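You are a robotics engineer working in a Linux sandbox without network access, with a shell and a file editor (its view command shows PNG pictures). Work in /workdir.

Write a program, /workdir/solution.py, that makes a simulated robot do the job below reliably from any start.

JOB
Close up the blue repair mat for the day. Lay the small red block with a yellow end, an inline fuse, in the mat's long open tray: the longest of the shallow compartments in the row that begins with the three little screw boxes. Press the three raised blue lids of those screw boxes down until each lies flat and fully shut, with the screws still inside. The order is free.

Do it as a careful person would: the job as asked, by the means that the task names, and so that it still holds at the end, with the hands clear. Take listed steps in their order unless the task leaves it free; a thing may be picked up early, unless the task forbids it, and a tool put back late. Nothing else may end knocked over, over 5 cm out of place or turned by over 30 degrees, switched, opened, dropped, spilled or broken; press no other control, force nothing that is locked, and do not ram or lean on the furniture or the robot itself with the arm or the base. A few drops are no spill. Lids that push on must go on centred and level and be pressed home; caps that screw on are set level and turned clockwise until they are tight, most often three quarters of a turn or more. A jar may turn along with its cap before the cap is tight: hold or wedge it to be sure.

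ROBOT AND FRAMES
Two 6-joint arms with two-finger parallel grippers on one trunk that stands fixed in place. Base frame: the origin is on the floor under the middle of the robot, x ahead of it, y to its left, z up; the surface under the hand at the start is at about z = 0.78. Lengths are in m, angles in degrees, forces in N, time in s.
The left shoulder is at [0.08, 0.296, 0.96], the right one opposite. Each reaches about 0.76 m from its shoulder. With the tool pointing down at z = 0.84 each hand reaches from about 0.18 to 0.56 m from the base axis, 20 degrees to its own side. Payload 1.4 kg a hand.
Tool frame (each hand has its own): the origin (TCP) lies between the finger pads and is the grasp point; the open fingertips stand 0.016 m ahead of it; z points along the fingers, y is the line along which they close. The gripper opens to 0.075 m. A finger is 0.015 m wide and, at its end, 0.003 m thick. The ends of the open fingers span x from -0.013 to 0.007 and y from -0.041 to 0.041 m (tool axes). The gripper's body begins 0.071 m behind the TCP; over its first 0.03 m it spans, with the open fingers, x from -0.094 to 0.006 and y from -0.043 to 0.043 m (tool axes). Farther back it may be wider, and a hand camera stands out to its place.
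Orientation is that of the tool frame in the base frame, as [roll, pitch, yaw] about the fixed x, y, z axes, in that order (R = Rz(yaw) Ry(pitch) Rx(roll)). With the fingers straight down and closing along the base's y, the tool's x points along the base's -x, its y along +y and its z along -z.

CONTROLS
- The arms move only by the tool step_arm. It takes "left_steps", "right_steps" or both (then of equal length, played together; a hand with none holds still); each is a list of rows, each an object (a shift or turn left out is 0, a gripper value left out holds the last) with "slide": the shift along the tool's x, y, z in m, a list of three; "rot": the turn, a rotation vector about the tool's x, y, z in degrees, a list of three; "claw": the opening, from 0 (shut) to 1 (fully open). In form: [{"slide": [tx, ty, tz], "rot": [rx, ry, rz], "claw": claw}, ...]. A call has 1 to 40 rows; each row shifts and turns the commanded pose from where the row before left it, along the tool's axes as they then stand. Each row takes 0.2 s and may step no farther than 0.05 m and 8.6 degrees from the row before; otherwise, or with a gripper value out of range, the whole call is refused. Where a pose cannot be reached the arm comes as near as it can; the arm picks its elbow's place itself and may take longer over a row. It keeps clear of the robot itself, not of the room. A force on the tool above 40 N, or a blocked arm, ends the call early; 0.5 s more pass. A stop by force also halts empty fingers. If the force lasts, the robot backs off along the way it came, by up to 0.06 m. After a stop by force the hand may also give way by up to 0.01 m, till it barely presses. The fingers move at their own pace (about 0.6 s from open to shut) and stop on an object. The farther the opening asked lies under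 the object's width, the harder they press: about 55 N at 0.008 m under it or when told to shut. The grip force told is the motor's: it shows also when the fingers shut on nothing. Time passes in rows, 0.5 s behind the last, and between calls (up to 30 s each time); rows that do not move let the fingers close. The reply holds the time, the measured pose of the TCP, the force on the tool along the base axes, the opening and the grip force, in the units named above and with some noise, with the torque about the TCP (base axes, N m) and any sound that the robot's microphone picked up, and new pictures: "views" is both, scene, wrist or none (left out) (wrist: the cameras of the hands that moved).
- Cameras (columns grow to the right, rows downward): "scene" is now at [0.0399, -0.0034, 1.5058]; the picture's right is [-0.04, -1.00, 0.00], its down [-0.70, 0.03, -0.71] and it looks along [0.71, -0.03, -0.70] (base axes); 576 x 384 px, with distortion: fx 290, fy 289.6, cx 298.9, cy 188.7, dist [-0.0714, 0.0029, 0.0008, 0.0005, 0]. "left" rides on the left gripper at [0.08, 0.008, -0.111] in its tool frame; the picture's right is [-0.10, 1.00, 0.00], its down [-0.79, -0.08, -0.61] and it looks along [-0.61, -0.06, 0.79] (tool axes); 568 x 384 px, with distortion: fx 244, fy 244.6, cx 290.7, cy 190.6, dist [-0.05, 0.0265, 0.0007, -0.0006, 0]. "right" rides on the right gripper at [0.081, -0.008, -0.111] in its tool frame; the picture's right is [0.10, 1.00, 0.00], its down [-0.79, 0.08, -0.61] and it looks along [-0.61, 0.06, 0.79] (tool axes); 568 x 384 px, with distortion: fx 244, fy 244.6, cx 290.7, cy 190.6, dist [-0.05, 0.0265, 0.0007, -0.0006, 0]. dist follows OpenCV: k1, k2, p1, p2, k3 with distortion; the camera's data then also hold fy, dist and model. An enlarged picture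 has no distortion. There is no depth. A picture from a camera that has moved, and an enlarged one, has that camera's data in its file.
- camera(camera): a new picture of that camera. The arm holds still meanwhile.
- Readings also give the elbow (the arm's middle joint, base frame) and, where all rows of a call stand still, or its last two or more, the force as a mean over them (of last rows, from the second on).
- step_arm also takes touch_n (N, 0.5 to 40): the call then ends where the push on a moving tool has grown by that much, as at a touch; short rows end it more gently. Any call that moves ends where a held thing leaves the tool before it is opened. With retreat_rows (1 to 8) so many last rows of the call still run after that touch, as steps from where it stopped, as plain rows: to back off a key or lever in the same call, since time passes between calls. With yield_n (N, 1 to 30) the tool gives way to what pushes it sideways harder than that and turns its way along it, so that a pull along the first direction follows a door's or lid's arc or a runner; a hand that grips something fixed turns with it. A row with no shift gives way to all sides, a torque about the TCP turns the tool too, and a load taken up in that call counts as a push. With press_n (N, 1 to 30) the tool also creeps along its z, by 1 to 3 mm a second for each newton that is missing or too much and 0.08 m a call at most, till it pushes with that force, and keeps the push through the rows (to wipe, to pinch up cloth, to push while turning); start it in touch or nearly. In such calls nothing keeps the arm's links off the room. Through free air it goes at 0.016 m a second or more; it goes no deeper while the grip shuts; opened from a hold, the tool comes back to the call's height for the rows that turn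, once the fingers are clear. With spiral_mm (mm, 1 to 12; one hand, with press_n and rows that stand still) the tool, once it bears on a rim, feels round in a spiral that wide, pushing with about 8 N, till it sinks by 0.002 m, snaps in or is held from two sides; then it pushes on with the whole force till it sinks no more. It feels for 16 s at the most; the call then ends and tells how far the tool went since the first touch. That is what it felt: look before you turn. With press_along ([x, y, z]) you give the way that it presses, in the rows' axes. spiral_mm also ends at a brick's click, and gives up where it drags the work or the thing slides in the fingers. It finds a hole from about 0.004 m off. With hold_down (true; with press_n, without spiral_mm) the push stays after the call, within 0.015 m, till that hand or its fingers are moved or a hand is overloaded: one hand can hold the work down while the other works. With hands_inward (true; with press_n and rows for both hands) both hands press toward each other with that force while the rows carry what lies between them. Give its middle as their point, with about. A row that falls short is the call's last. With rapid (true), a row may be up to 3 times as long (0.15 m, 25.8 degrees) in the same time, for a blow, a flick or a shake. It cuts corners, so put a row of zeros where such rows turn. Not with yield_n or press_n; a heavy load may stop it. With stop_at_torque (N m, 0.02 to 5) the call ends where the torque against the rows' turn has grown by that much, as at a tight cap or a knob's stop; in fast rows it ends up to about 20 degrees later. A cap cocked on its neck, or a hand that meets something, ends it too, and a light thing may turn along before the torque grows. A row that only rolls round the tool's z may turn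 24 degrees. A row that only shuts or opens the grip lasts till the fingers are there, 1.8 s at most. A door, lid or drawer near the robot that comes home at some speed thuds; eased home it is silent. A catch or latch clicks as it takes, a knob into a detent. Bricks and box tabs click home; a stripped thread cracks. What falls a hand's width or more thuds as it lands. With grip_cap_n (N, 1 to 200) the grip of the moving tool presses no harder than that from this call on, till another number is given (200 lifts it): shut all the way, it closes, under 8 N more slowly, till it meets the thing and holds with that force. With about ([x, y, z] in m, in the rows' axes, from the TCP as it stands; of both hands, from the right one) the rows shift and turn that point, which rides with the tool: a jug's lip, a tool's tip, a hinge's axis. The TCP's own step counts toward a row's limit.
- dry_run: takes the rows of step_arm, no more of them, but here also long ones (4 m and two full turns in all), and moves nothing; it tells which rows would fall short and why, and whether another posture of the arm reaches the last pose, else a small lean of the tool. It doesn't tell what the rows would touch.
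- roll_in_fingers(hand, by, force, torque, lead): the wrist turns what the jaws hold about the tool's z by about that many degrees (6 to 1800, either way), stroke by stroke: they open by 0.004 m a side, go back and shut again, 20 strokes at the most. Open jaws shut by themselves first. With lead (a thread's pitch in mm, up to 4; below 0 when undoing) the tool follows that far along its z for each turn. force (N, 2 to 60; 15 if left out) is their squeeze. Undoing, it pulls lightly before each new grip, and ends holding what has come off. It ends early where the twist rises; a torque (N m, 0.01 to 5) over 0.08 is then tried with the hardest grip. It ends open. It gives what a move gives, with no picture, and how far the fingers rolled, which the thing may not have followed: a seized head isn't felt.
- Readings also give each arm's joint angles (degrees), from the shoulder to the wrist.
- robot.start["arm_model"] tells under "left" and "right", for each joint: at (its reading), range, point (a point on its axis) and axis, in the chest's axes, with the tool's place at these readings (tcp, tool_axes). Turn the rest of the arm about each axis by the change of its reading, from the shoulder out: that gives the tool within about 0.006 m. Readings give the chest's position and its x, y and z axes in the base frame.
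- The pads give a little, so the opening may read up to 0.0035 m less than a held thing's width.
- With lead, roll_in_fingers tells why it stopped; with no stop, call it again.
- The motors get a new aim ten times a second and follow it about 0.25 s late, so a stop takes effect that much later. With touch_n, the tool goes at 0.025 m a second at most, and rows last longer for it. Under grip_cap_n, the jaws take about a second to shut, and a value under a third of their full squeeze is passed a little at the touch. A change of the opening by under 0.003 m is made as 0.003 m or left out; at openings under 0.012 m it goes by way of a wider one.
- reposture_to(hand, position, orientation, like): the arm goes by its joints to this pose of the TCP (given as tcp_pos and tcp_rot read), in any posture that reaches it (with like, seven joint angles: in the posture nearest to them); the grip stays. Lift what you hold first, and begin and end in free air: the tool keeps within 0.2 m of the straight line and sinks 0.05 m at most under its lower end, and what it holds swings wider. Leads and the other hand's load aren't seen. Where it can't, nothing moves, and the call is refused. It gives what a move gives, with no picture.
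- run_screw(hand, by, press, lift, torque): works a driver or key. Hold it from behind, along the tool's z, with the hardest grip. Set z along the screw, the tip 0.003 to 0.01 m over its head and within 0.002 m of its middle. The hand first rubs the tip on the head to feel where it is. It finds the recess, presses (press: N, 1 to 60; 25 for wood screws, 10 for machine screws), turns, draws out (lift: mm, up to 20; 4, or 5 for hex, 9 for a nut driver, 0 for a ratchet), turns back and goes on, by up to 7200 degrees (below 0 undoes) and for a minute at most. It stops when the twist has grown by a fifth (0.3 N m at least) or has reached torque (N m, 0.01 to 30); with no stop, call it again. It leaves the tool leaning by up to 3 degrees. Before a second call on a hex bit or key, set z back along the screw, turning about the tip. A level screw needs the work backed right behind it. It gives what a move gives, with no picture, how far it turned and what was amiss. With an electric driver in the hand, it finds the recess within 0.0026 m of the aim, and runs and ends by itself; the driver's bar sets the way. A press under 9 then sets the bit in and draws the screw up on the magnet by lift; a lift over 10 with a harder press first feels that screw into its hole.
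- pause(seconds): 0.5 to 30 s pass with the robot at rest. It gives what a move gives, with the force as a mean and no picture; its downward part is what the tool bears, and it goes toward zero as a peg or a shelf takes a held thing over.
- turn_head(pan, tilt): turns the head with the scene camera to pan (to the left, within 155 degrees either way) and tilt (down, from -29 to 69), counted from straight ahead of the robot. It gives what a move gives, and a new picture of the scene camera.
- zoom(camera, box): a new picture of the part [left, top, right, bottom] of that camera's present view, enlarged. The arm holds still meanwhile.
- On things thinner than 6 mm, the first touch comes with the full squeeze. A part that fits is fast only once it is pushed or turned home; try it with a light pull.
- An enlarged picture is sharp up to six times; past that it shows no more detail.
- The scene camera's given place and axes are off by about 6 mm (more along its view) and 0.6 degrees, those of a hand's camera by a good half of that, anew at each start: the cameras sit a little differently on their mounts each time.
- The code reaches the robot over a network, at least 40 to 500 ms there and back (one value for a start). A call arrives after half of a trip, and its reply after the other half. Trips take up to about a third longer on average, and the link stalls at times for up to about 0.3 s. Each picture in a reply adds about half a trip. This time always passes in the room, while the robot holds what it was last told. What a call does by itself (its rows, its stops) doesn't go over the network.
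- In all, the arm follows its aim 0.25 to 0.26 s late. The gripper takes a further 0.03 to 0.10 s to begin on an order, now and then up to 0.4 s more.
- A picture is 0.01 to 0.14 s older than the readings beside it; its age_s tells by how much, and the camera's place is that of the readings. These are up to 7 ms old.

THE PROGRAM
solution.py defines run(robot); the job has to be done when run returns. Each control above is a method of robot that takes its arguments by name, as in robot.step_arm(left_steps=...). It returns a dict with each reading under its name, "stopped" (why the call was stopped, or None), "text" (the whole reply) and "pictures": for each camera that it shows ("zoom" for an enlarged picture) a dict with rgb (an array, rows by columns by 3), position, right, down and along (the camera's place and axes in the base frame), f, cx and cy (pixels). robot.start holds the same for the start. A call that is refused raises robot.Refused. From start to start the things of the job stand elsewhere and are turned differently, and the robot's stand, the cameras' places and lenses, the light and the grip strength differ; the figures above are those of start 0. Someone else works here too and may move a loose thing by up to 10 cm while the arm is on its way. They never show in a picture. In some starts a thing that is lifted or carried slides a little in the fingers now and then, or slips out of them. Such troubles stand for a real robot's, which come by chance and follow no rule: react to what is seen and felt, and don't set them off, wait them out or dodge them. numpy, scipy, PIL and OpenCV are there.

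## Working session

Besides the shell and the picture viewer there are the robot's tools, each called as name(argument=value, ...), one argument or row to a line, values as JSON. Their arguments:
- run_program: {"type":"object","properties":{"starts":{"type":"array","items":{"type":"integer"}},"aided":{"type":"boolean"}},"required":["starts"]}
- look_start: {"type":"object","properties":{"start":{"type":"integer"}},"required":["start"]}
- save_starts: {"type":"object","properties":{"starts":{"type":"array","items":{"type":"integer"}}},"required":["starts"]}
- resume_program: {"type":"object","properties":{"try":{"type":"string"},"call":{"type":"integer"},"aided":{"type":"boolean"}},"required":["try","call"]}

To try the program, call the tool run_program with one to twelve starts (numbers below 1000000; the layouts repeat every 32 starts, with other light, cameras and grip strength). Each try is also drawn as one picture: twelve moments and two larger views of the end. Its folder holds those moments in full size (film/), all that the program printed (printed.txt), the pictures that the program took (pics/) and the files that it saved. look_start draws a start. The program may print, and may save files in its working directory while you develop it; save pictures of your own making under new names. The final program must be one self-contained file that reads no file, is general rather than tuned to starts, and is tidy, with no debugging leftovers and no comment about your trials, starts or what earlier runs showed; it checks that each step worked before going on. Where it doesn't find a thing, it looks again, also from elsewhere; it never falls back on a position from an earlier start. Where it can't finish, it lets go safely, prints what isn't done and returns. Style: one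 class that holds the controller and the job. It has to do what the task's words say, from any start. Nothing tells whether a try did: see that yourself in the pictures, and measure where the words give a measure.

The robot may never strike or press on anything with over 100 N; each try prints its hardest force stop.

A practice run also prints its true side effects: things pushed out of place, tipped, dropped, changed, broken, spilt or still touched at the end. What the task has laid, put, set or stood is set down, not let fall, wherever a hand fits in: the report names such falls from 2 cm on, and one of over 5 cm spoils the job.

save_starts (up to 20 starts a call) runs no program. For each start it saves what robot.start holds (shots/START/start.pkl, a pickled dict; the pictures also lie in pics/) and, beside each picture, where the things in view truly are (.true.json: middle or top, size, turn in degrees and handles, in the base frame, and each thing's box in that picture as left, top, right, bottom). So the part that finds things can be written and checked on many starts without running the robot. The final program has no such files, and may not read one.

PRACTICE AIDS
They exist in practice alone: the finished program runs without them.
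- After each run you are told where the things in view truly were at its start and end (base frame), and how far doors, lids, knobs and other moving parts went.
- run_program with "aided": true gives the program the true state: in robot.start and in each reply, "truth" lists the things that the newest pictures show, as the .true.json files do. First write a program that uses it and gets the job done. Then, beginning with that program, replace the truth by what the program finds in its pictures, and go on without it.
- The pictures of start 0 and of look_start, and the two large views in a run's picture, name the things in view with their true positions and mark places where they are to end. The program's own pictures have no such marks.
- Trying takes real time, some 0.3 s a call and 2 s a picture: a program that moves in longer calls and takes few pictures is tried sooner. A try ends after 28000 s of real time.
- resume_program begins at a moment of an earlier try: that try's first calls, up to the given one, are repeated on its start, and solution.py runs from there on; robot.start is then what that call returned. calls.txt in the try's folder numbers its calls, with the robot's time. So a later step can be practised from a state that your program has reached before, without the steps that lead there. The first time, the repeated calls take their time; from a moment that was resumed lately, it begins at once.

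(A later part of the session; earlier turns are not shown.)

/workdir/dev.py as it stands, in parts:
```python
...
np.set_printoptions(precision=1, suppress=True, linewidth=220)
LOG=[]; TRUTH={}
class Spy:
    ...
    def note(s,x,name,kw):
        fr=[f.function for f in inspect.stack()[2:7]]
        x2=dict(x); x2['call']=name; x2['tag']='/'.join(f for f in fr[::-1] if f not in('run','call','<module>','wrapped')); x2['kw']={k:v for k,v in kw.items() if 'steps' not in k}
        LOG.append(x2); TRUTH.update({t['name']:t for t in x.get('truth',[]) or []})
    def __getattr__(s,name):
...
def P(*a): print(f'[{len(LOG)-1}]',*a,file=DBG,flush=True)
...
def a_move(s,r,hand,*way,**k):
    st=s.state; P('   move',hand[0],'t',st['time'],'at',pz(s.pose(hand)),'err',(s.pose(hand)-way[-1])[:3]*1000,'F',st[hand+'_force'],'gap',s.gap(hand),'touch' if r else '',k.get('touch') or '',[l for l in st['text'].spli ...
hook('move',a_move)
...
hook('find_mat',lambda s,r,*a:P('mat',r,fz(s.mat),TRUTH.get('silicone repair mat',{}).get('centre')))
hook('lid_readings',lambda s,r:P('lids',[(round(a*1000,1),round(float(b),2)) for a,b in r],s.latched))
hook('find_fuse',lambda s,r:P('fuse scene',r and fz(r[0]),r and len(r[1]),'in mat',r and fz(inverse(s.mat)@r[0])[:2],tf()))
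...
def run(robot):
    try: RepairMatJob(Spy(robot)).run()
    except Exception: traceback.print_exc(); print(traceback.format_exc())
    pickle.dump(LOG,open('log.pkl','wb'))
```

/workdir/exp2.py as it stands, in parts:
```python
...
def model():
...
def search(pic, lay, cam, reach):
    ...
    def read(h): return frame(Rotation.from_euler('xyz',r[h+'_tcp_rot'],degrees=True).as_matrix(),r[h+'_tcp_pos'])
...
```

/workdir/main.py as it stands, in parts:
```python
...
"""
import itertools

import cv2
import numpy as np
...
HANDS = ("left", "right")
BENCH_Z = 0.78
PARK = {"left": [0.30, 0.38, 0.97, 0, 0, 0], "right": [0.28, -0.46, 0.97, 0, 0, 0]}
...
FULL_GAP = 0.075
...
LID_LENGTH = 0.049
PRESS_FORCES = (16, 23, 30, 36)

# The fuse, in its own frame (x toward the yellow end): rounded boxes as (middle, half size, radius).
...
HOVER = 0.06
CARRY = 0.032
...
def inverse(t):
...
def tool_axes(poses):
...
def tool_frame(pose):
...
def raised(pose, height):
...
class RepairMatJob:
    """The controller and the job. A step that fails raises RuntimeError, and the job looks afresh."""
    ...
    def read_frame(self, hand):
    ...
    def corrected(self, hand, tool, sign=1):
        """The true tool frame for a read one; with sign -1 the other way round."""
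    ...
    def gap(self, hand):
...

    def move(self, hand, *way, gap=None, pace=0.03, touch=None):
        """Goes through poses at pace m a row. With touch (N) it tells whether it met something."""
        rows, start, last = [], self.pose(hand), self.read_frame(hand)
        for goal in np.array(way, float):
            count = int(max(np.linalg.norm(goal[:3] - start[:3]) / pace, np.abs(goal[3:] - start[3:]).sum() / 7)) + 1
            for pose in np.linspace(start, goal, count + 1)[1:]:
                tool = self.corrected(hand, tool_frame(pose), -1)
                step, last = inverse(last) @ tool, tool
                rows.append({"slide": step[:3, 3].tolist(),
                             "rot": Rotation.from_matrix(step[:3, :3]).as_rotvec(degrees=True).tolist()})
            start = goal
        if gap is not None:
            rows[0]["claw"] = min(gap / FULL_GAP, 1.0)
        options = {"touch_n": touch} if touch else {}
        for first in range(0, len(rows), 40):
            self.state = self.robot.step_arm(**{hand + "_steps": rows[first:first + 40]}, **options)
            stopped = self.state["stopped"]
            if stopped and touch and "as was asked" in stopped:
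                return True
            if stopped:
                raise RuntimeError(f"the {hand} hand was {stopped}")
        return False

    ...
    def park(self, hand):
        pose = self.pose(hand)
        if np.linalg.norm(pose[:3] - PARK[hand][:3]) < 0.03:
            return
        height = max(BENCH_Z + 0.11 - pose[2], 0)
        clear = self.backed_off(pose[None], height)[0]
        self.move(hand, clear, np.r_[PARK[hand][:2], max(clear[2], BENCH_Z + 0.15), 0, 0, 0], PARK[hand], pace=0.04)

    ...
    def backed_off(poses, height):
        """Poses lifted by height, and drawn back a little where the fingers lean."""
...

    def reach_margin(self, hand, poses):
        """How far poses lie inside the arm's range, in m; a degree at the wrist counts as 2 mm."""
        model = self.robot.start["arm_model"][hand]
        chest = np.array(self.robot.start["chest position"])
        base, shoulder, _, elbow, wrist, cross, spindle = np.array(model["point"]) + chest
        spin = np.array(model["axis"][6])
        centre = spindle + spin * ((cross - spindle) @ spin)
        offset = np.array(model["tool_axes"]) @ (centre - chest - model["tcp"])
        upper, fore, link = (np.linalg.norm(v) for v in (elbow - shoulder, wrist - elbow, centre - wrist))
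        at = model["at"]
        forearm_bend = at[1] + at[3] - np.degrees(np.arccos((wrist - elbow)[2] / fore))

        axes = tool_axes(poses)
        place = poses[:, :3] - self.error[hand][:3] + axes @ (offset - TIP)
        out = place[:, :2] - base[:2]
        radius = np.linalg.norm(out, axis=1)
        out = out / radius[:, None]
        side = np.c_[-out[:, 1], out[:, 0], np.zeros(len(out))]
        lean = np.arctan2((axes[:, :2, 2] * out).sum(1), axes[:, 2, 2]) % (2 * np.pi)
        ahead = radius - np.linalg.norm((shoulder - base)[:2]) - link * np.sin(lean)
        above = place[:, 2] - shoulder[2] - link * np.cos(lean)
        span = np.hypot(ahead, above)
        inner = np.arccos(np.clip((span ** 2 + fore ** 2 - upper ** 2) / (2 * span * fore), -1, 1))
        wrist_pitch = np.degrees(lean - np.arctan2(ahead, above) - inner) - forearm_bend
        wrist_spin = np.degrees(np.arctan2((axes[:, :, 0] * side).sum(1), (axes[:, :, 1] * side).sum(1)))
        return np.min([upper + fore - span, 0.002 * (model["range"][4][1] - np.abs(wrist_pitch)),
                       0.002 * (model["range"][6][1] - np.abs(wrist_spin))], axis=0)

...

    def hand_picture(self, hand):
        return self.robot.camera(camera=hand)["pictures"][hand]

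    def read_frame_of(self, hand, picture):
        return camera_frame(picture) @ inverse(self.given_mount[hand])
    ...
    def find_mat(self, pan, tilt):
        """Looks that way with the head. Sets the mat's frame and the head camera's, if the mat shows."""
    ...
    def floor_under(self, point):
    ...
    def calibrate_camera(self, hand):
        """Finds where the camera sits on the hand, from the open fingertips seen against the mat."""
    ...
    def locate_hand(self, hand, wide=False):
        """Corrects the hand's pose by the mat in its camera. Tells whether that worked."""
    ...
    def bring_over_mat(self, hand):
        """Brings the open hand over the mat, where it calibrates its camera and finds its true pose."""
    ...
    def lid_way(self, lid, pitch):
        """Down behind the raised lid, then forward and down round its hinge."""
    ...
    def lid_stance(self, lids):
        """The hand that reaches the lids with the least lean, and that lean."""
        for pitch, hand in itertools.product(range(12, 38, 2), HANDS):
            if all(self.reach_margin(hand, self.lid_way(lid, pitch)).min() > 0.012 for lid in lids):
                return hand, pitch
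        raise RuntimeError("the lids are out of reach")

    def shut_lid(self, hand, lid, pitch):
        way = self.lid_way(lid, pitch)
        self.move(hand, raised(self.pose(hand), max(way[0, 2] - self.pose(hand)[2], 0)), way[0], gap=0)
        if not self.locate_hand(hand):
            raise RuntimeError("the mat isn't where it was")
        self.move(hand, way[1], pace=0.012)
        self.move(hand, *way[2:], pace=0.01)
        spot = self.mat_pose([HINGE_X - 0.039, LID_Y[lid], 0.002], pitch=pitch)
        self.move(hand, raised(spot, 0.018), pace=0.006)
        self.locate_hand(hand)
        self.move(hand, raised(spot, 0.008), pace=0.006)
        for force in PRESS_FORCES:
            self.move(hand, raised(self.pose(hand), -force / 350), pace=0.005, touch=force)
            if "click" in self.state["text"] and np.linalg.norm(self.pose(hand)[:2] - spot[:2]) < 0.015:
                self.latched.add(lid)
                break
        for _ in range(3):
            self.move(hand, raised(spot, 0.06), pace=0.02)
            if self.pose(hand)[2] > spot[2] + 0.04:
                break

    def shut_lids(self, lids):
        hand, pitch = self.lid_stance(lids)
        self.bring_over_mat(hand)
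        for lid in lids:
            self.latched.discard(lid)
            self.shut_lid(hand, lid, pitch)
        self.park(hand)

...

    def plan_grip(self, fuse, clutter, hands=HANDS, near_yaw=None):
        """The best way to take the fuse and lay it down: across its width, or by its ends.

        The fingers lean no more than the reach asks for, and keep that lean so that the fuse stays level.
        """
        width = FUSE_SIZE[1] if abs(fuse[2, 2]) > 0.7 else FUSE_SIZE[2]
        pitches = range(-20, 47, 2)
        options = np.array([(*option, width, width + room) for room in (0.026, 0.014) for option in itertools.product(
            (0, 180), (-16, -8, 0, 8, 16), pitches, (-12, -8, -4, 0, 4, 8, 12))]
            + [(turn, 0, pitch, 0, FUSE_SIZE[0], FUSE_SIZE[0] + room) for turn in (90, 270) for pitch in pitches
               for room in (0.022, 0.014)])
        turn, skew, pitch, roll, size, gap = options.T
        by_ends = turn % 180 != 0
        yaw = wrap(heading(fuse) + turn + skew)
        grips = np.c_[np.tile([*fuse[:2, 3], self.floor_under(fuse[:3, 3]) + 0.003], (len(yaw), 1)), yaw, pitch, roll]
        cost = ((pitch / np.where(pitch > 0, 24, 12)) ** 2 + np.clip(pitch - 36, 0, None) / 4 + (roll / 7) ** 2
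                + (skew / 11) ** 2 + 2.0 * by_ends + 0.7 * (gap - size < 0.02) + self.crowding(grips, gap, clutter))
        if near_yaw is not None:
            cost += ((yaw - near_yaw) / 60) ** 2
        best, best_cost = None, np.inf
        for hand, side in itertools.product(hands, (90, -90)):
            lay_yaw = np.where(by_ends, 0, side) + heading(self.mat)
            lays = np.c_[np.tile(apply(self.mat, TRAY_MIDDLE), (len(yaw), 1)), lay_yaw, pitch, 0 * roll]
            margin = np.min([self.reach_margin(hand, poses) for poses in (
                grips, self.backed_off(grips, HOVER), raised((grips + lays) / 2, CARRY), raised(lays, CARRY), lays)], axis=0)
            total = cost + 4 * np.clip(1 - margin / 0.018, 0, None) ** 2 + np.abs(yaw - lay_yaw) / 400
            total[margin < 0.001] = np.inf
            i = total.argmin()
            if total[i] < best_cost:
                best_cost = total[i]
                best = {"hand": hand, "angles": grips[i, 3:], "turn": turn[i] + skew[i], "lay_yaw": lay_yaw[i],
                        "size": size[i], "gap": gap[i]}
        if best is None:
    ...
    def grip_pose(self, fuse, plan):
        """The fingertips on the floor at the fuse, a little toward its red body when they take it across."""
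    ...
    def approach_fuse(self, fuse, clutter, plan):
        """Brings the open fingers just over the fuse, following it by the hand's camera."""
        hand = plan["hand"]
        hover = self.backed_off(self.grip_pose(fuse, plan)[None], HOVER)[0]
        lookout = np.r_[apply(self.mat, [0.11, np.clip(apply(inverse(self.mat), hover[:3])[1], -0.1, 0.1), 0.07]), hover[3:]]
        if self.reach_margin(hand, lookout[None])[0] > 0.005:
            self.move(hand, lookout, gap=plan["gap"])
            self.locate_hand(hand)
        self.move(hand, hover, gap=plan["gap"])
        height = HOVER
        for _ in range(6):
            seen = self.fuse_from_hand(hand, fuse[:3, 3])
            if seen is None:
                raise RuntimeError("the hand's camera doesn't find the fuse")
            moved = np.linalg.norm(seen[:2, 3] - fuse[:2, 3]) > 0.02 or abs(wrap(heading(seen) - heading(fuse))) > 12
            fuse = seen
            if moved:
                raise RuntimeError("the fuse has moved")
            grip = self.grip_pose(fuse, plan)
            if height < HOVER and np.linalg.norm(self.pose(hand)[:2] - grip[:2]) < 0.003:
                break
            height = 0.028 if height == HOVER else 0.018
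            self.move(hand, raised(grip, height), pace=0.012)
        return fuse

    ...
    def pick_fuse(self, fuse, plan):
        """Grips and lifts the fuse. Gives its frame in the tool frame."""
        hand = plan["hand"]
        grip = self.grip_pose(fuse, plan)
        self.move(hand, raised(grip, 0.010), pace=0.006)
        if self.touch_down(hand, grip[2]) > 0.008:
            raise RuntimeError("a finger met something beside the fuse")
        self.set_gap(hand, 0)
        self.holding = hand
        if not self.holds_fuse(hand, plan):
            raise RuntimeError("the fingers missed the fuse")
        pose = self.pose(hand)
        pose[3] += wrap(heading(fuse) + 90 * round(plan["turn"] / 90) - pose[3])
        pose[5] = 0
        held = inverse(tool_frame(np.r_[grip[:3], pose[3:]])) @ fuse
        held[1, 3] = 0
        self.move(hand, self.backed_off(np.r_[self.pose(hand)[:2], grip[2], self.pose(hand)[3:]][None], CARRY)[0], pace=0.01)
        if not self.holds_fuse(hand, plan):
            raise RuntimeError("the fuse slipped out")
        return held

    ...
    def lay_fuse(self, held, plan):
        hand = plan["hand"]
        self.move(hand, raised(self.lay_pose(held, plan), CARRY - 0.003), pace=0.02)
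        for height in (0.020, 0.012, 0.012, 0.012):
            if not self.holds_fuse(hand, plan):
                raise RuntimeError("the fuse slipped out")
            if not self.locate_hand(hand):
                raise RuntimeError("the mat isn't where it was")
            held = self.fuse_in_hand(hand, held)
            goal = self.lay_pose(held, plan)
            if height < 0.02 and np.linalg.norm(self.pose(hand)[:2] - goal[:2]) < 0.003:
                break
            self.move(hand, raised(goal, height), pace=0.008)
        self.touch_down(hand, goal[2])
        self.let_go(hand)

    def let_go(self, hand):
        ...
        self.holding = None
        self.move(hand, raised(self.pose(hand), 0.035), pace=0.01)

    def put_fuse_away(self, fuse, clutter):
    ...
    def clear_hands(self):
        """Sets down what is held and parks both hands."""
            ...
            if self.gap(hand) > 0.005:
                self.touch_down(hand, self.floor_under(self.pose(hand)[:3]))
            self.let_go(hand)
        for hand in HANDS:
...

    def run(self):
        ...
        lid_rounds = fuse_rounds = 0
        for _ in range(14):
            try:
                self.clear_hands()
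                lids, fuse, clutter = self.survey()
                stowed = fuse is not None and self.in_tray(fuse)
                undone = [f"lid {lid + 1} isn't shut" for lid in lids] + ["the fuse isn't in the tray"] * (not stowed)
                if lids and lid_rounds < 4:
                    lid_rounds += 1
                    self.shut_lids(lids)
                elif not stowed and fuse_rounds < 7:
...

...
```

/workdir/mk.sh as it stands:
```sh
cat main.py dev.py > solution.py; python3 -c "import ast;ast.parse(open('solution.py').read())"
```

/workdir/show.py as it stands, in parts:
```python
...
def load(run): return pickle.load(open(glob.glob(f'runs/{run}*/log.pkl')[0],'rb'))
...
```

View /workdir/v/a.png

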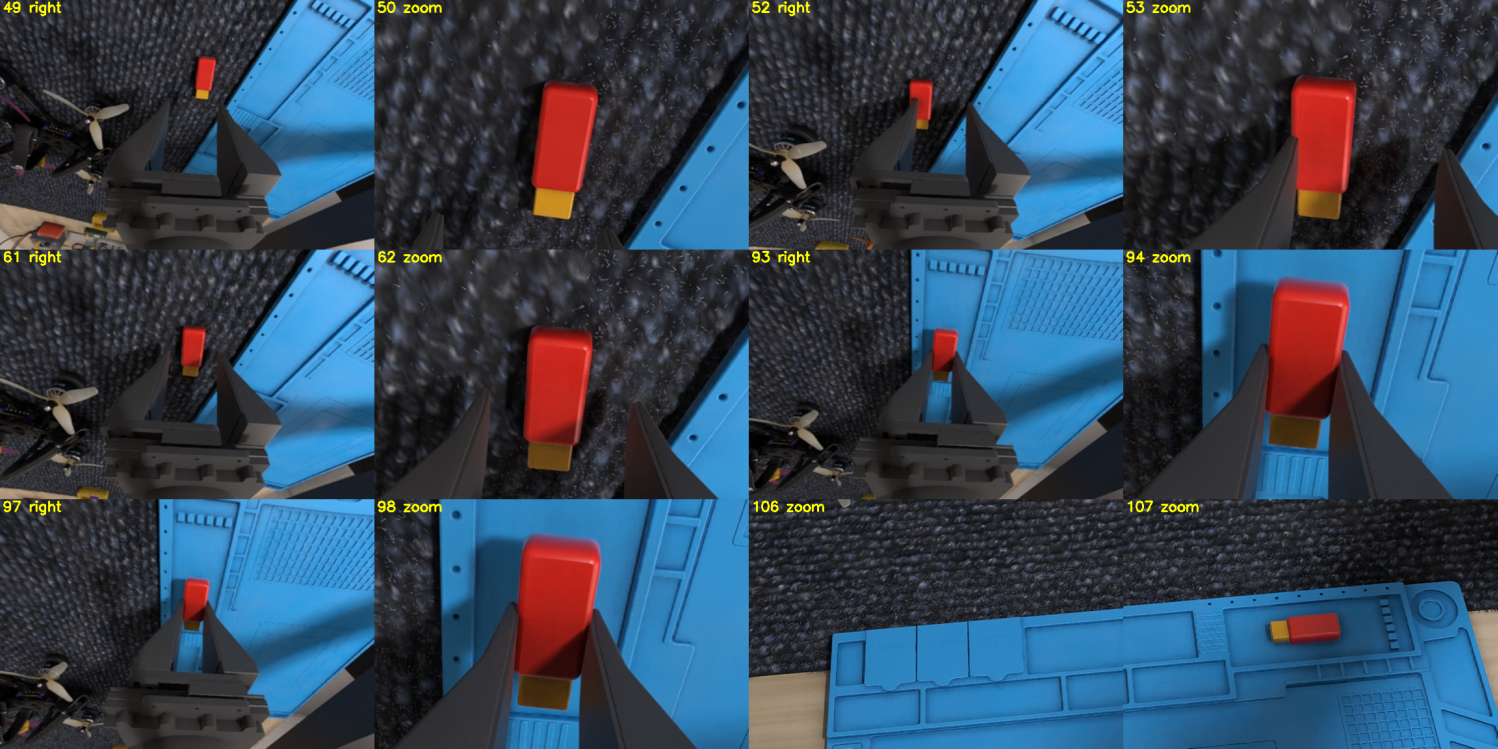

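```bash
cd /workdir && cat > replay.py <<'E'
"""Replays a log through the current main.py as long as calls are served in order (no checks)."""
import importlib,sys,numpy as np
from show import *
import main
from main import *
np.set_printoptions(precision=1, suppress=True, linewidth=220)
class Fake:
    Refused=ValueError
    def __init__(s,log): s.log=log; s.start=log[0]; s.i=0
    def __getattr__(s,name):
        def call(**kw):
            s.i+=1; return s.log[s.i]
        return call
def job_at(log,i):
    j=RepairMatJob(Fake(log)); 
    if 'snap' in log[i]:
        for k,v in log[i]['snap'].items(): setattr(j,k,v)
    j.state=[l for l in log[:i+1] if 'left_tcp_pos' in l][-1]
    return j
def ez(e): return np.r_[e[:3]*1000,np.degrees(e[3:])]
def fz(T): return None if T is None else np.r_[T[:3,3]*1000,Rotation.from_matrix(T[:3,:3]).as_euler('ZYX',degrees=True)]
E
python3 - <<'E'
from replay import *
log=load('006')
j=job_at(log,0)
j.robot.i=38; j.find_mat(0,0); print(fz(j.mat))
j.state=log[43]; j.robot.i=43; j.calibrate_camera('right'); j.locate_hand('right',True); print(ez(j.error['right']))
for i in (47,49,52,55,58,61,74,76,79,82,85,92,93,96,97):
    j.robot.i=i-1; e=j.error['right'].copy(); ok=j.locate_hand('right',True); p=log[i]['pictures']['right']
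    st=[l for l in log[:i+1] if 'left_tcp_pos' in l][-1]
    print(i,ok,ez(j.error['right']),p.get('age_s'),st['right_joint angles'],st['right_force'], fz(j.read_frame_of('right',p))[:3], np.array(st['right_tcp_pos'])*1000)
E
```

```text
[332.5 -49.7 789.    0.    0.    0. ]
[-3.2  3.7  1.4  1.4 -1.5 -2.4]
47 True [-6.2  1.7 -2.1  2.9 -2.2 -2.5] 0.03 [33.1, 39.0, 0.0, 77.4, 61.8, 92.1, -75.7] [2.9, 2.3, 0.9] [ 444.8 -107.   871.9] [ 445.9 -106.6  871.3]
49 True [ 2.1 12.   8.6  3.2 -4.3 -2.1] 0.057 [28.3, 67.2, 0.0, 29.7, 83.4, 91.8, -81.1] [-9.8, -3.8, -1.5] [ 526.8 -104.3  852.7] [ 528.4 -103.6  853.5]
52 True [-9.7 -9.  -0.5  2.1 -2.6 -2.2] 0.033 [27.8, 60.5, 0.0, 51.3, 67.5, 91.5, -81.3] [2.1, 2.4, -2.5] [ 516.7 -112.9  812.7] [ 520.8 -110.7  815.9]
55 True [-7.8 -1.8  1.2  2.8 -2.8 -3.1] 0.057 [28.0, 64.5, 0.0, 40.5, 72.4, 91.5, -82.0] [-8.1, -4.6, 0.8] [ 536.5 -100.8  830. ] [ 537.6 -100.4  829.1]
58 True [-7.2 -1.6  1.7  2.9 -2.9 -3.2] 0.037 [28.0, 65.5, 0.0, 41.2, 71.6, 91.5, -81.8] [-1.8, -1.4, 2.1] [ 534.3 -102.1  817.7] [ 535.3 -101.2  817.2]
61 True [-7.2 -2.2  0.8  2.8 -2.8 -3.3] 0.05 [28.1, 66.2, 0.0, 41.0, 72.2, 91.5, -80.9] [0.2, 0.0, 0.5] [ 530.6 -103.   813. ] [ 531.5 -102.6  812.6]
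74 True [-6.6  2.5 -2.6  2.9 -2.1 -2.4] 0.049 [32.3, 38.2, 0.0, 77.3, 62.4, 91.1, -76.0] [-3.4, 0.1, 0.4] [ 445.6 -109.8  877.2] [ 446.5 -109.6  876.5]
76 True [ 0.  11.5  5.5  2.7 -3.5 -1.8] 0.053 [28.0, 65.6, 0.0, 31.4, 82.4, 91.2, -81.0] [-5.7, -2.9, 0.6] [ 528.5 -103.8  859.4] [ 529.1 -103.3  859.3]
79 True [-7.3 -0.5  1.5  2.8 -3.  -3. ] 0.045 [27.5, 61.9, 0.0, 48.7, 68.5, 91.3, -81.8] [6.7, 4.1, -1.8] [ 525.4 -111.2  815.7] [ 526.3 -110.7  815.3]
82 True [-7.2 -2.5  1.8  3.  -2.8 -3.2] 0.052 [27.8, 62.8, 0.0, 44.3, 69.6, 91.4, -81.8] [5.5, 2.6, 0.4] [ 536.2 -103.7  826.7] [ 536.9 -102.9  826.5]
85 True [-6.7 -3.1  1.3  2.9 -2.9 -3.4] 0.052 [28.1, 66.0, 0.0, 41.4, 72.2, 91.5, -81.5] [-5.3, -3.6, 0.8] [ 529.5 -103.   812.4] [ 530.5 -102.5  812.1]
92 True [-5.8  1.2 -0.2  2.4 -2.9 -2.7] 0.025 [27.6, 45.5, 0.0, 75.3, 61.2, 91.3, -64.8] [9.4, 5.0, -1.4] [ 453.4 -143.1  833.3] [ 455.  -142.8  832.4]
93 True [-5.8  1.6 -0.3  2.4 -2.9 -2.7] 0.051 [27.6, 45.5, 0.0, 75.3, 61.2, 91.3, -64.8] [9.4, 5.0, -1.4] [ 453.5 -143.1  833.1] [ 455.  -142.8  832.4]
96 True [-5.5  1.1 -0.1  2.5 -3.1 -2.7] 0.053 [27.4, 45.5, 0.0, 75.3, 61.9, 90.8, -65.1] [1.6, 1.1, -0.6] [ 451.2 -145.   832.6] [ 452.3 -144.8  832.1]
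97 True [-5.5  1.1  0.   2.5 -3.1 -2.7] 0.032 [27.4, 45.5, 0.0, 75.3, 61.9, 90.8, -65.1] [1.6, 1.1, -0.6] [ 451.2 -145.   832.6] [ 452.3 -144.8  832.1]
```

```bash
cd /workdir && python3 - <<'E'
s=open('dev.py').read()
s=s.replace("LOG.append(x2);","x2['snap']=JOB and {k:copy.deepcopy(getattr(JOB[0],k,None)) for k in('mat','mount','error','scene_camera')}\n        LOG.append(x2);")
s=s.replace("LOG=[]; TRUTH={}","import copy\nLOG=[]; TRUTH={}; JOB=[]")
s=s.replace("try: RepairMatJob(Spy(robot)).run()","try: JOB.append(RepairMatJob(Spy(robot))); (EXP(JOB[0]) if 'EXP' in globals() else JOB[0].run())")
open('dev.py','w').write(s)
E
cat > exp3.py <<'E'
def EXP(j):
    j.clear_hands(); j.find_mat(-6,56); h='right'; j.bring_over_mat(h)
    def at(y,pace=0.03):
        p=np.r_[0.40,y,0.86,0,0,0]
        if j.reach_margin(h,p[None])[0]<0.001: P('skip',y); return
        j.move(h,p,pace=pace); j.locate_hand(h,wide=True); P('J',j.state[h+'_joint angles'])
    for y in (-0.1,-0.05,0,0.02,0.04,0.05,0.06,0.07,0.08,0.07,0.06,0.05,0.04,0.02,0,-0.05): at(y,0.01)
    for y in (0.06,-0.05,0.04,-0.05): at(y,0.04)
    j.move(h,np.r_[0.40,0.06,0.86,0,0,0],pace=0.04)
    for k in range(3): j.locate_hand(h,wide=True)
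    j.robot.pause(seconds=2); j.locate_hand(h,wide=True)
E
cat main.py dev.py exp3.py > solution.py
```

```text
(no output)
```

run_program(
  starts=[4],
  aided=true,
)

```text
start 4: the program crashed; ended at 29 s after 31 calls; force stops 0; side effects: none; picture: runs/007_start4/film.png
truly, at the start (base frame, m): inline fuse middle [0.53, -0.099, 0.786], turned 107.0 degrees; long mat tray top [0.447, -0.139, 0.783], turned -90.0 degrees; first screw box lid middle [0.474, 0.129, 0.815], turned to 70.0 degrees (shut 0.0, open 150.0); second screw box lid middle [0.474, 0.089, 0.815], turned to 70.0 degrees (shut 0.0, open 150.0); third screw box lid middle [0.474, 0.047, 0.815], turned to 70.0 degrees (shut 0.0, open 150.0); propeller tray middle [0.527, -0.45, 0.789], turned -90.0 degrees; silicone repair mat middle [0.335, -0.05, 0.784], turned -90.0 degrees; clockwise spare propeller middle [0.521, 0.369, 0.784], turned -40.0 degrees; anticlockwise propeller middle [0.648, 0.2, 0.812], turned -90.0 degrees; front right motor middle [0.651, 0.188, 0.799], turned to -0.0 degrees (shut 0.0, open 360.0); throttle stick middle [0.591, -0.768, 0.84], turned to -0.0 degrees (shut 0.0, open 48.0); propeller nut middle [0.654, 0.009, 0.818], turned -90.0 degrees; clockwise propeller middle [0.661, 0.018, 0.812], turned -90.0 degrees; front left motor middle [0.654, 0.009, 0.799], turned to -0.0 degrees (shut 0.0, open 360.0); spare nut middle [0.597, 0.476, 0.786], turned -90.0 degrees; spare nut middle [0.613, 0.462, 0.786], turned -67.0 degrees
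truly, at the end (base frame, m): inline fuse middle [0.53, -0.099, 0.786], turned 107.0 degrees; long mat tray top [0.447, -0.139, 0.783], turned -90.0 degrees; first screw box lid middle [0.474, 0.129, 0.815], turned to 70.0 degrees (shut 0.0, open 150.0); second screw box lid middle [0.474, 0.089, 0.815], turned to 70.0 degrees (shut 0.0, open 150.0); third screw box lid middle [0.474, 0.047, 0.815], turned to 70.0 degrees (shut 0.0, open 150.0); M2 x 10 screw middle [0.456, 0.042, 0.785], turned -90.0 degrees; silicone repair mat middle [0.335, -0.05, 0.784], turned -90.0 degrees; clockwise propeller middle [0.661, 0.018, 0.812], turned -90.0 degrees; clockwise spare propeller middle [0.521, 0.369, 0.784], turned -40.0 degrees; anticlockwise propeller middle [0.648, 0.2, 0.812], turned -90.0 degrees; front right motor middle [0.651, 0.188, 0.799], turned to -0.0 degrees (shut 0.0, open 360.0); racing drone middle [0.718, 0.099, 0.824], turned -90.0 degrees; spare nut middle [0.597, 0.476, 0.786], turned -90.0 degrees; spare nut middle [0.613, 0.462, 0.786], turned -67.0 degrees; standoff middle [0.616, 0.499, 0.784], turned -90.0 degrees; nut tray middle [0.617, 0.5, 0.789], turned -90.0 degrees
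truly, parts that move: first screw box lid turns from 0 (shut) to 150 (open) degrees: 70 at the start, 70 to 70 on the way, 70 at the end; second screw box lid turns from 0 (shut) to 150 (open) degrees: 70 at the start, 70 to 70 on the way, 70 at the end; third screw box lid turns from 0 (shut) to 150 (open) degrees: 70 at the start, 70 to 70 on the way, 70 at the end; front right motor turns from 0 (shut) to 360 (open) degrees: -0 at the start, -0 to -0 on the way, -0 at the end; throttle stick turns from 0 (shut) to 48 (open) degrees: -0 at the start, -0 to -0 on the way, -0 at the end; front left motor turns from 0 (shut) to 360 (open) degrees: -0 at the start, -0 to -0 on the way, -0 at the end
Traceback (most recent call last):
  File "solution.py", line 906, in run
    pickle.dump(LOG,open('log.pkl','wb'))
    ~~~~~~~~~~~^^^^^^^^^^^^^^^^^^^^^^^^^^
_pickle.PicklingError: Can't pickle <class '<run_path>.RepairMatJob'>: import of module '<run_path>' failed
```

```bash
cd /workdir && cat runs/007_start4/dbg.txt | cut -c1-130
```

```text
[1]    move l t 2.0 at [297.7 379.7 964.5   0.3  -0.7   0.3] err [-2.3 -0.3 -5.5] F [-1.8, -2.0, -4.4] gap 0.0751    
[2]    move r t 3.5 at [ 276.7 -456.1  966.3    0.1   -0.9    0.3] err [-3.3  3.9 -3.7] F [-2.7, 2.6, -3.7] gap 0.0751    
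[4] mat True [332.6 -49.5 789.   -0.    0.    0. ] [0.335, -0.05, 0.784]
[5]    move r t 7.5 at [ 357.3 -122.   885.     0.4    0.3    0.1] err [ 4.7 -2.5  6. ] F [-7.5, -3.3, -0.7] gap 0.0751    
[6] calib right [-5.4 -1.2 -2.2]
[7] locate right True [-4.7  3.9  1.5  1.4 -2.  -2.5]
[8]    move r t 9.9 at [ 399.4 -100.5  859.    -0.6    0.6   -0. ] err [-0.6 -0.5 -1. ] F [-8.6, -3.4, -1.6] gap 0.0751    
[9] locate right True [-5.2  4.6  1.   1.4 -2.1 -2.3]
[9] J [27.2, 41.6, 0.0, 72.4, 67.9, 90.7, 25.3]
[10]    move r t 12.0 at [401.2 -54.4 860.7   0.2   0.4  -0.2] err [ 1.2 -4.4  0.7] F [-6.5, -5.6, -1.0] gap 0.0751    
[11] locate right True [-4.1  3.2  0.5  1.3 -1.8 -2.6]
[11] J [32.1, 48.7, 0.0, 59.5, 74.0, 90.4, 29.6]
[12]    move r t 14.2 at [399.7  -0.9 859.4  -0.1   0.2  -0.4] err [-0.3 -0.9 -0.6] F [-7.4, -6.3, -2.3] gap 0.0751    
[13] locate right True [-5.2  3.  -0.3  1.3 -2.  -2.6]
[13] J [37.6, 59.6, 0.0, 39.6, 83.1, 90.3, 35.2]
[14]    move r t 15.8 at [401.8  14.1 863.3   0.    0.9   0.6] err [ 1.8 -5.9  3.3] F [1.9, 1.7, 3.2] gap 0.0751   ['right hand ou
[15] locate right True [-5.7  2.9 -0.3  1.2 -1.9 -2.6]
[15] J [38.6, 64.6, 0.0, 28.7, 88.0, 89.9, 36.1]
[15] skip 0.04
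[15] skip 0.05
[15] skip 0.06
[15] skip 0.07
[15] skip 0.08
[15] skip 0.07
[15] skip 0.06
[15] skip 0.05
[15] skip 0.04
[16]    move r t 17.2 at [397.7  13.3 857.2   0.    0.   -0. ] err [-2.3 -6.7 -2.8] F [-10.6, -8.8, -1.2] gap 0.0751   ['right han
[17] locate right True [-5.7  2.9 -0.8  1.2 -2.  -2.6]
[17] J [38.8, 64.4, 0.0, 30.7, 87.1, 89.9, 36.3]
[18]    move r t 18.6 at [395.8   4.3 850.8  -0.1  -0.9  -0.4] err [-4.2  4.3 -9.2] F [5.3, 4.7, 0.7] gap 0.0751    
[19] locate right True [-7.   5.3 -1.   1.1 -2.  -2.3]
[19] J [38.0, 62.6, 0.0, 35.7, 85.0, 89.5, 35.5]
[20]    move r t 20.9 at [401.5 -48.1 861.6  -0.1  -0.1   0.3] err [1.5 1.9 1.6] F [4.9, 4.0, 0.4] gap 0.0751    
[21] locate right True [-5.9  5.3 -0.1  1.2 -1.9 -2.4]
[21] J [32.2, 50.0, 0.0, 56.6, 75.6, 89.7, 29.9]
[21] skip 0.06
[22]    move r t 22.1 at [398.6 -50.9 860.1  -0.1  -0.4   0.2] err [-1.4 -0.9  0.1] F [7.1, 5.0, 1.2] gap 0.0751    
[23] locate right True [-5.7  4.6  0.1  1.2 -1.8 -2.4]
[23] J [32.2, 48.9, 0.0, 59.2, 74.4, 89.7, 29.9]
[23] skip 0.04
[24]    move r t 23.5 at [400.4 -51.1 859.4   0.1   0.1   0. ] err [ 0.4 -1.1 -0.6] F [-3.2, -2.4, -1.8] gap 0.0751    
[25] locate right True [-4.4  3.8  0.3  1.3 -1.8 -2.6]
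[25] J [32.3, 48.9, 0.0, 59.3, 73.9, 90.2, 29.9]
[26]    move r t 24.9 at [397.7  14.3 864.4   0.1   0.   -0. ] err [ -2.3 -45.7   4.4] F [0.5, 0.2, 0.2] gap 0.0751   ['right hand
[27] locate right True [ 1.2  9.9  9.2  2.9 -3.6 -2.5]
[28] locate right True [-4.8  5.1  1.4  1.6 -2.1 -2.5]
[29] locate right True [-6.3  3.7 -0.7  1.2 -1.7 -2.5]
[31] locate right True [-6.4  3.8 -0.7  1.2 -1.7 -2.5]
```

```bash
cd /workdir && python3 - <<'E'
s=open('main.py').read()
a=s.index("    def move(self, hand, *way"); b=s.index("    def reach_margin")
s=s[:a]+'''    def load(self, hand):
        """How hard the hand bears down (N)."""
        return self.state[hand + "_force"][2]

    def move(self, hand, *way, gap=None, pace=0.03):
        """Goes through poses at pace m a row, as near to them as the arm reaches."""
        poses = [self.pose(hand)]
        for goal in np.array(way, float):
            step = np.abs(goal - poses[-1])
            count = int(max(np.linalg.norm(step[:3]) / pace, step[3:].sum() / 7)) + 1
            poses += list(np.linspace(poses[-1], goal, count + 1)[1:])
        poses = self.within_reach(hand, np.array(poses[1:]))
        rows, last = [], self.read_frame(hand)
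        for pose in poses[:40]:
            tool = self.corrected(hand, tool_frame(pose), -1)
            step, last = inverse(last) @ tool, tool
            rows.append({"slide": step[:3, 3].tolist(),
                         "rot": Rotation.from_matrix(step[:3, :3]).as_rotvec(degrees=True).tolist()})
        if gap is not None:
            rows[0]["claw"] = min(gap / FULL_GAP, 1.0)
        self.state = self.robot.step_arm(**{hand + "_steps": rows})
        if self.state["stopped"]:
            raise RuntimeError(f"the {hand} hand was {self.state['stopped']}")
        short = re.search(r"out of reach.*?row (\\d+)", self.state["text"])
        done = int(short.group(1)) if short else len(rows)
        if done < len(poses):
            self.move(hand, *poses[done:], pace=pace * 1.01)

    def set_gap(self, hand, gap):
        self.state = self.robot.step_arm(**{hand + "_steps": [{"claw": min(gap / FULL_GAP, 1.0)}, {}, {}]})

    def touch_down(self, hand, goal):
        """Lowers the fingertips to goal, or till the hand bears on something. Tells the height that is left."""
        for _ in range(16):
            height = self.pose(hand)[2] - goal[2]
            if height < 0.002 or self.load(hand) > RESTING_FORCE:
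                break
            self.move(hand, raised(goal, max(height - 0.006, -0.002)), pace=0.003)
        return self.pose(hand)[2] - goal[2]

    def rise(self, hand, level):
        """Goes straight up till the fingertips are about at level; a hand that bears down has to be eased first."""
        goal = self.pose(hand)
        goal[2] = level
        for _ in range(4):
            if self.pose(hand)[2] > level - 0.008:
                break
            self.move(hand, goal, pace=0.015)

    def park(self, hand):
        if np.linalg.norm(self.pose(hand)[:3] - PARK[hand][:3]) > 0.03:
            self.rise(hand, BENCH_Z + 0.10)
            self.move(hand, PARK[hand], pace=0.035)

    def within_reach(self, hand, poses):
        """The poses, with those that lie too far out drawn in toward the shoulder."""
        shoulder = np.add(self.robot.start["arm_model"][hand]["point"][0], self.robot.start["chest position"])
        inward = shoulder[:2] - poses[:, :2]
        for _ in range(30):
            poses[:, :2] += 0.003 * inward * (self.reach_margins(hand, poses)[:2].min(0) < 0)[:, None]
        return poses

'''+s[b:]
s=s.replace('''    def reach_margin(self, hand, poses):
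        """How far poses lie inside the arm's range, in m; a degree at the wrist counts as 2 mm."""''','''    def reach_margins(self, hand, poses):
        """How far poses lie inside the range of the elbow, the wrist's pitch and its spin; a degree counts as 2 mm."""''')
s=s.replace('''        axes = tool_axes(poses)
        place = poses''','''        axes = Rotation.from_rotvec(-self.error[hand][3:]).as_matrix() @ tool_axes(poses)
        place = poses''')
s=s.replace('''        return np.min([upper + fore - span, 0.002 * (model["range"][4][1] - np.abs(wrist_pitch)),
                       0.002 * (model["range"][6][1] - np.abs(wrist_spin))], axis=0)''','''        return np.array([upper + fore - span, 0.002 * (model["range"][4][1] - np.abs(wrist_pitch)),
                         0.002 * (model["range"][6][1] - np.abs(wrist_spin))])''')
s=s.replace("import itertools\n","import itertools\nimport re\n")
s=s.replace("PRESS_FORCES = (16, 23, 30, 36)\n","RESTING_FORCE = 8\nMOST_FORCE = 34\n")
s=s.replace('''    def hand_picture(self, hand):
''','''    def hand_picture(self, hand):
        """A picture from the hand's camera, once the arm has stopped swaying."""
        self.state = self.robot.pause(seconds=1.0)
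''')
s=s.replace("self.reach_margin(hand, self.lid_way(lid, pitch)).min()","self.reach_margins(hand, self.lid_way(lid, pitch)).min()")
a=s.index("        for force in PRESS_FORCES:"); b=s.index("    def shut_lids")
s=s[:a]+'''        for _ in range(14):
            self.move(hand, np.r_[spot[:2], self.pose(hand)[2] - 0.008, spot[3:]], pace=0.004)
            if "click" in self.state["text"]:
                self.latched.add(lid)
            if lid in self.latched or self.load(hand) > MOST_FORCE:
                break
        self.rise(hand, way[0, 2] - 0.01)

'''+s[b:]
s=s.replace("self.move(hand, raised(self.pose(hand), max(way[0, 2] - self.pose(hand)[2], 0)), way[0], gap=0)","self.move(hand, way[0], gap=0)")
s=s.replace('''            margin = np.min([self.reach_margin(hand, poses) for poses in (
                grips, self.backed_off(grips, HOVER), raised((grips + lays) / 2, CARRY), raised(lays, CARRY), lays)], axis=0)''','''            margin = np.min([self.reach_margins(hand, poses) for poses in (
                grips, raised(grips, CARRY), raised((grips + lays) / 2, CARRY), raised(lays, CARRY), lays)], axis=(0, 1))''')
s=s.replace("def plan_grip(self, fuse, clutter, hands=HANDS, near_yaw=None):","def plan_grip(self, fuse, clutter, hands=HANDS):")
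s=s.replace('''        if near_yaw is not None:
            cost += ((yaw - near_yaw) / 60) ** 2
''','')
s=s.replace("hover = self.backed_off(self.grip_pose(fuse, plan)[None], HOVER)[0]","hover = raised(self.grip_pose(fuse, plan), HOVER)")
s=s.replace("if self.reach_margin(hand, lookout[None])[0] > 0.005:","if self.reach_margins(hand, lookout[None]).min() > 0.005:")
s=s.replace('''        self.move(hand, raised(grip, 0.010), pace=0.006)
        if self.touch_down(hand, grip[2]) > 0.008:''','''        if self.touch_down(hand, raised(grip, 0.001)) > 0.006:''')
s=s.replace('''        held = inverse(tool_frame(np.r_[grip[:3], pose[3:]])) @ fuse
''','''        held = inverse(tool_frame(pose)) @ fuse
''')
s=s.replace('''        self.move(hand, self.backed_off(np.r_[self.pose(hand)[:2], grip[2], self.pose(hand)[3:]][None], CARRY)[0], pace=0.01)
''','''        self.rise(hand, grip[2] + CARRY)
''')
s=s.replace('''        self.touch_down(hand, goal[2])
''','''        self.touch_down(hand, raised(goal, -0.006))
''')
s=s.replace('''        self.move(hand, raised(self.pose(hand), 0.035), pace=0.01)
''','''        self.rise(hand, self.pose(hand)[2] + 0.03)
''')
s=s.replace('''                self.touch_down(hand, self.floor_under(self.pose(hand)[:3]))
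''','''                pose = self.pose(hand)
                self.touch_down(hand, raised(pose, self.floor_under(pose[:3]) - pose[2]))
''')
open('main.py','w').write(s)
d=open('dev.py').read()
d=d.replace("x2['snap']=JOB and {","x2['snap']={} if not JOB else {")
d=d.replace("""'touch' if r else '',k.get('touch') or '',""","").replace("if TRUTH and k.get('touch',0)>10 else ''","if TRUTH and s.gap(hand)<0.003 else ''").replace("[l for l in st['text']","[l[:90]+l[-40:]*(len(l)>90) for l in st['text']")
d=d.replace("(round(a*1000,1),","(round(float(a)*1000,1),")
open('dev.py','w').write(d)
E
sh mk.sh; grep -n "backed_off\|reach_margin\b\|touch=" main.py; python3 -c "
import pickle
s=pickle.load(open('shots/0/start.pkl','rb')); print(s['arm_model']['right']['range'])"
```

```text
[[-148.0, 173.0], [-88.0, 118.0], [0.0, 0.0], [2.0, 175.0], [-88.0, 88.0], [2.0, 178.0], [-118.0, 118.0]]
```

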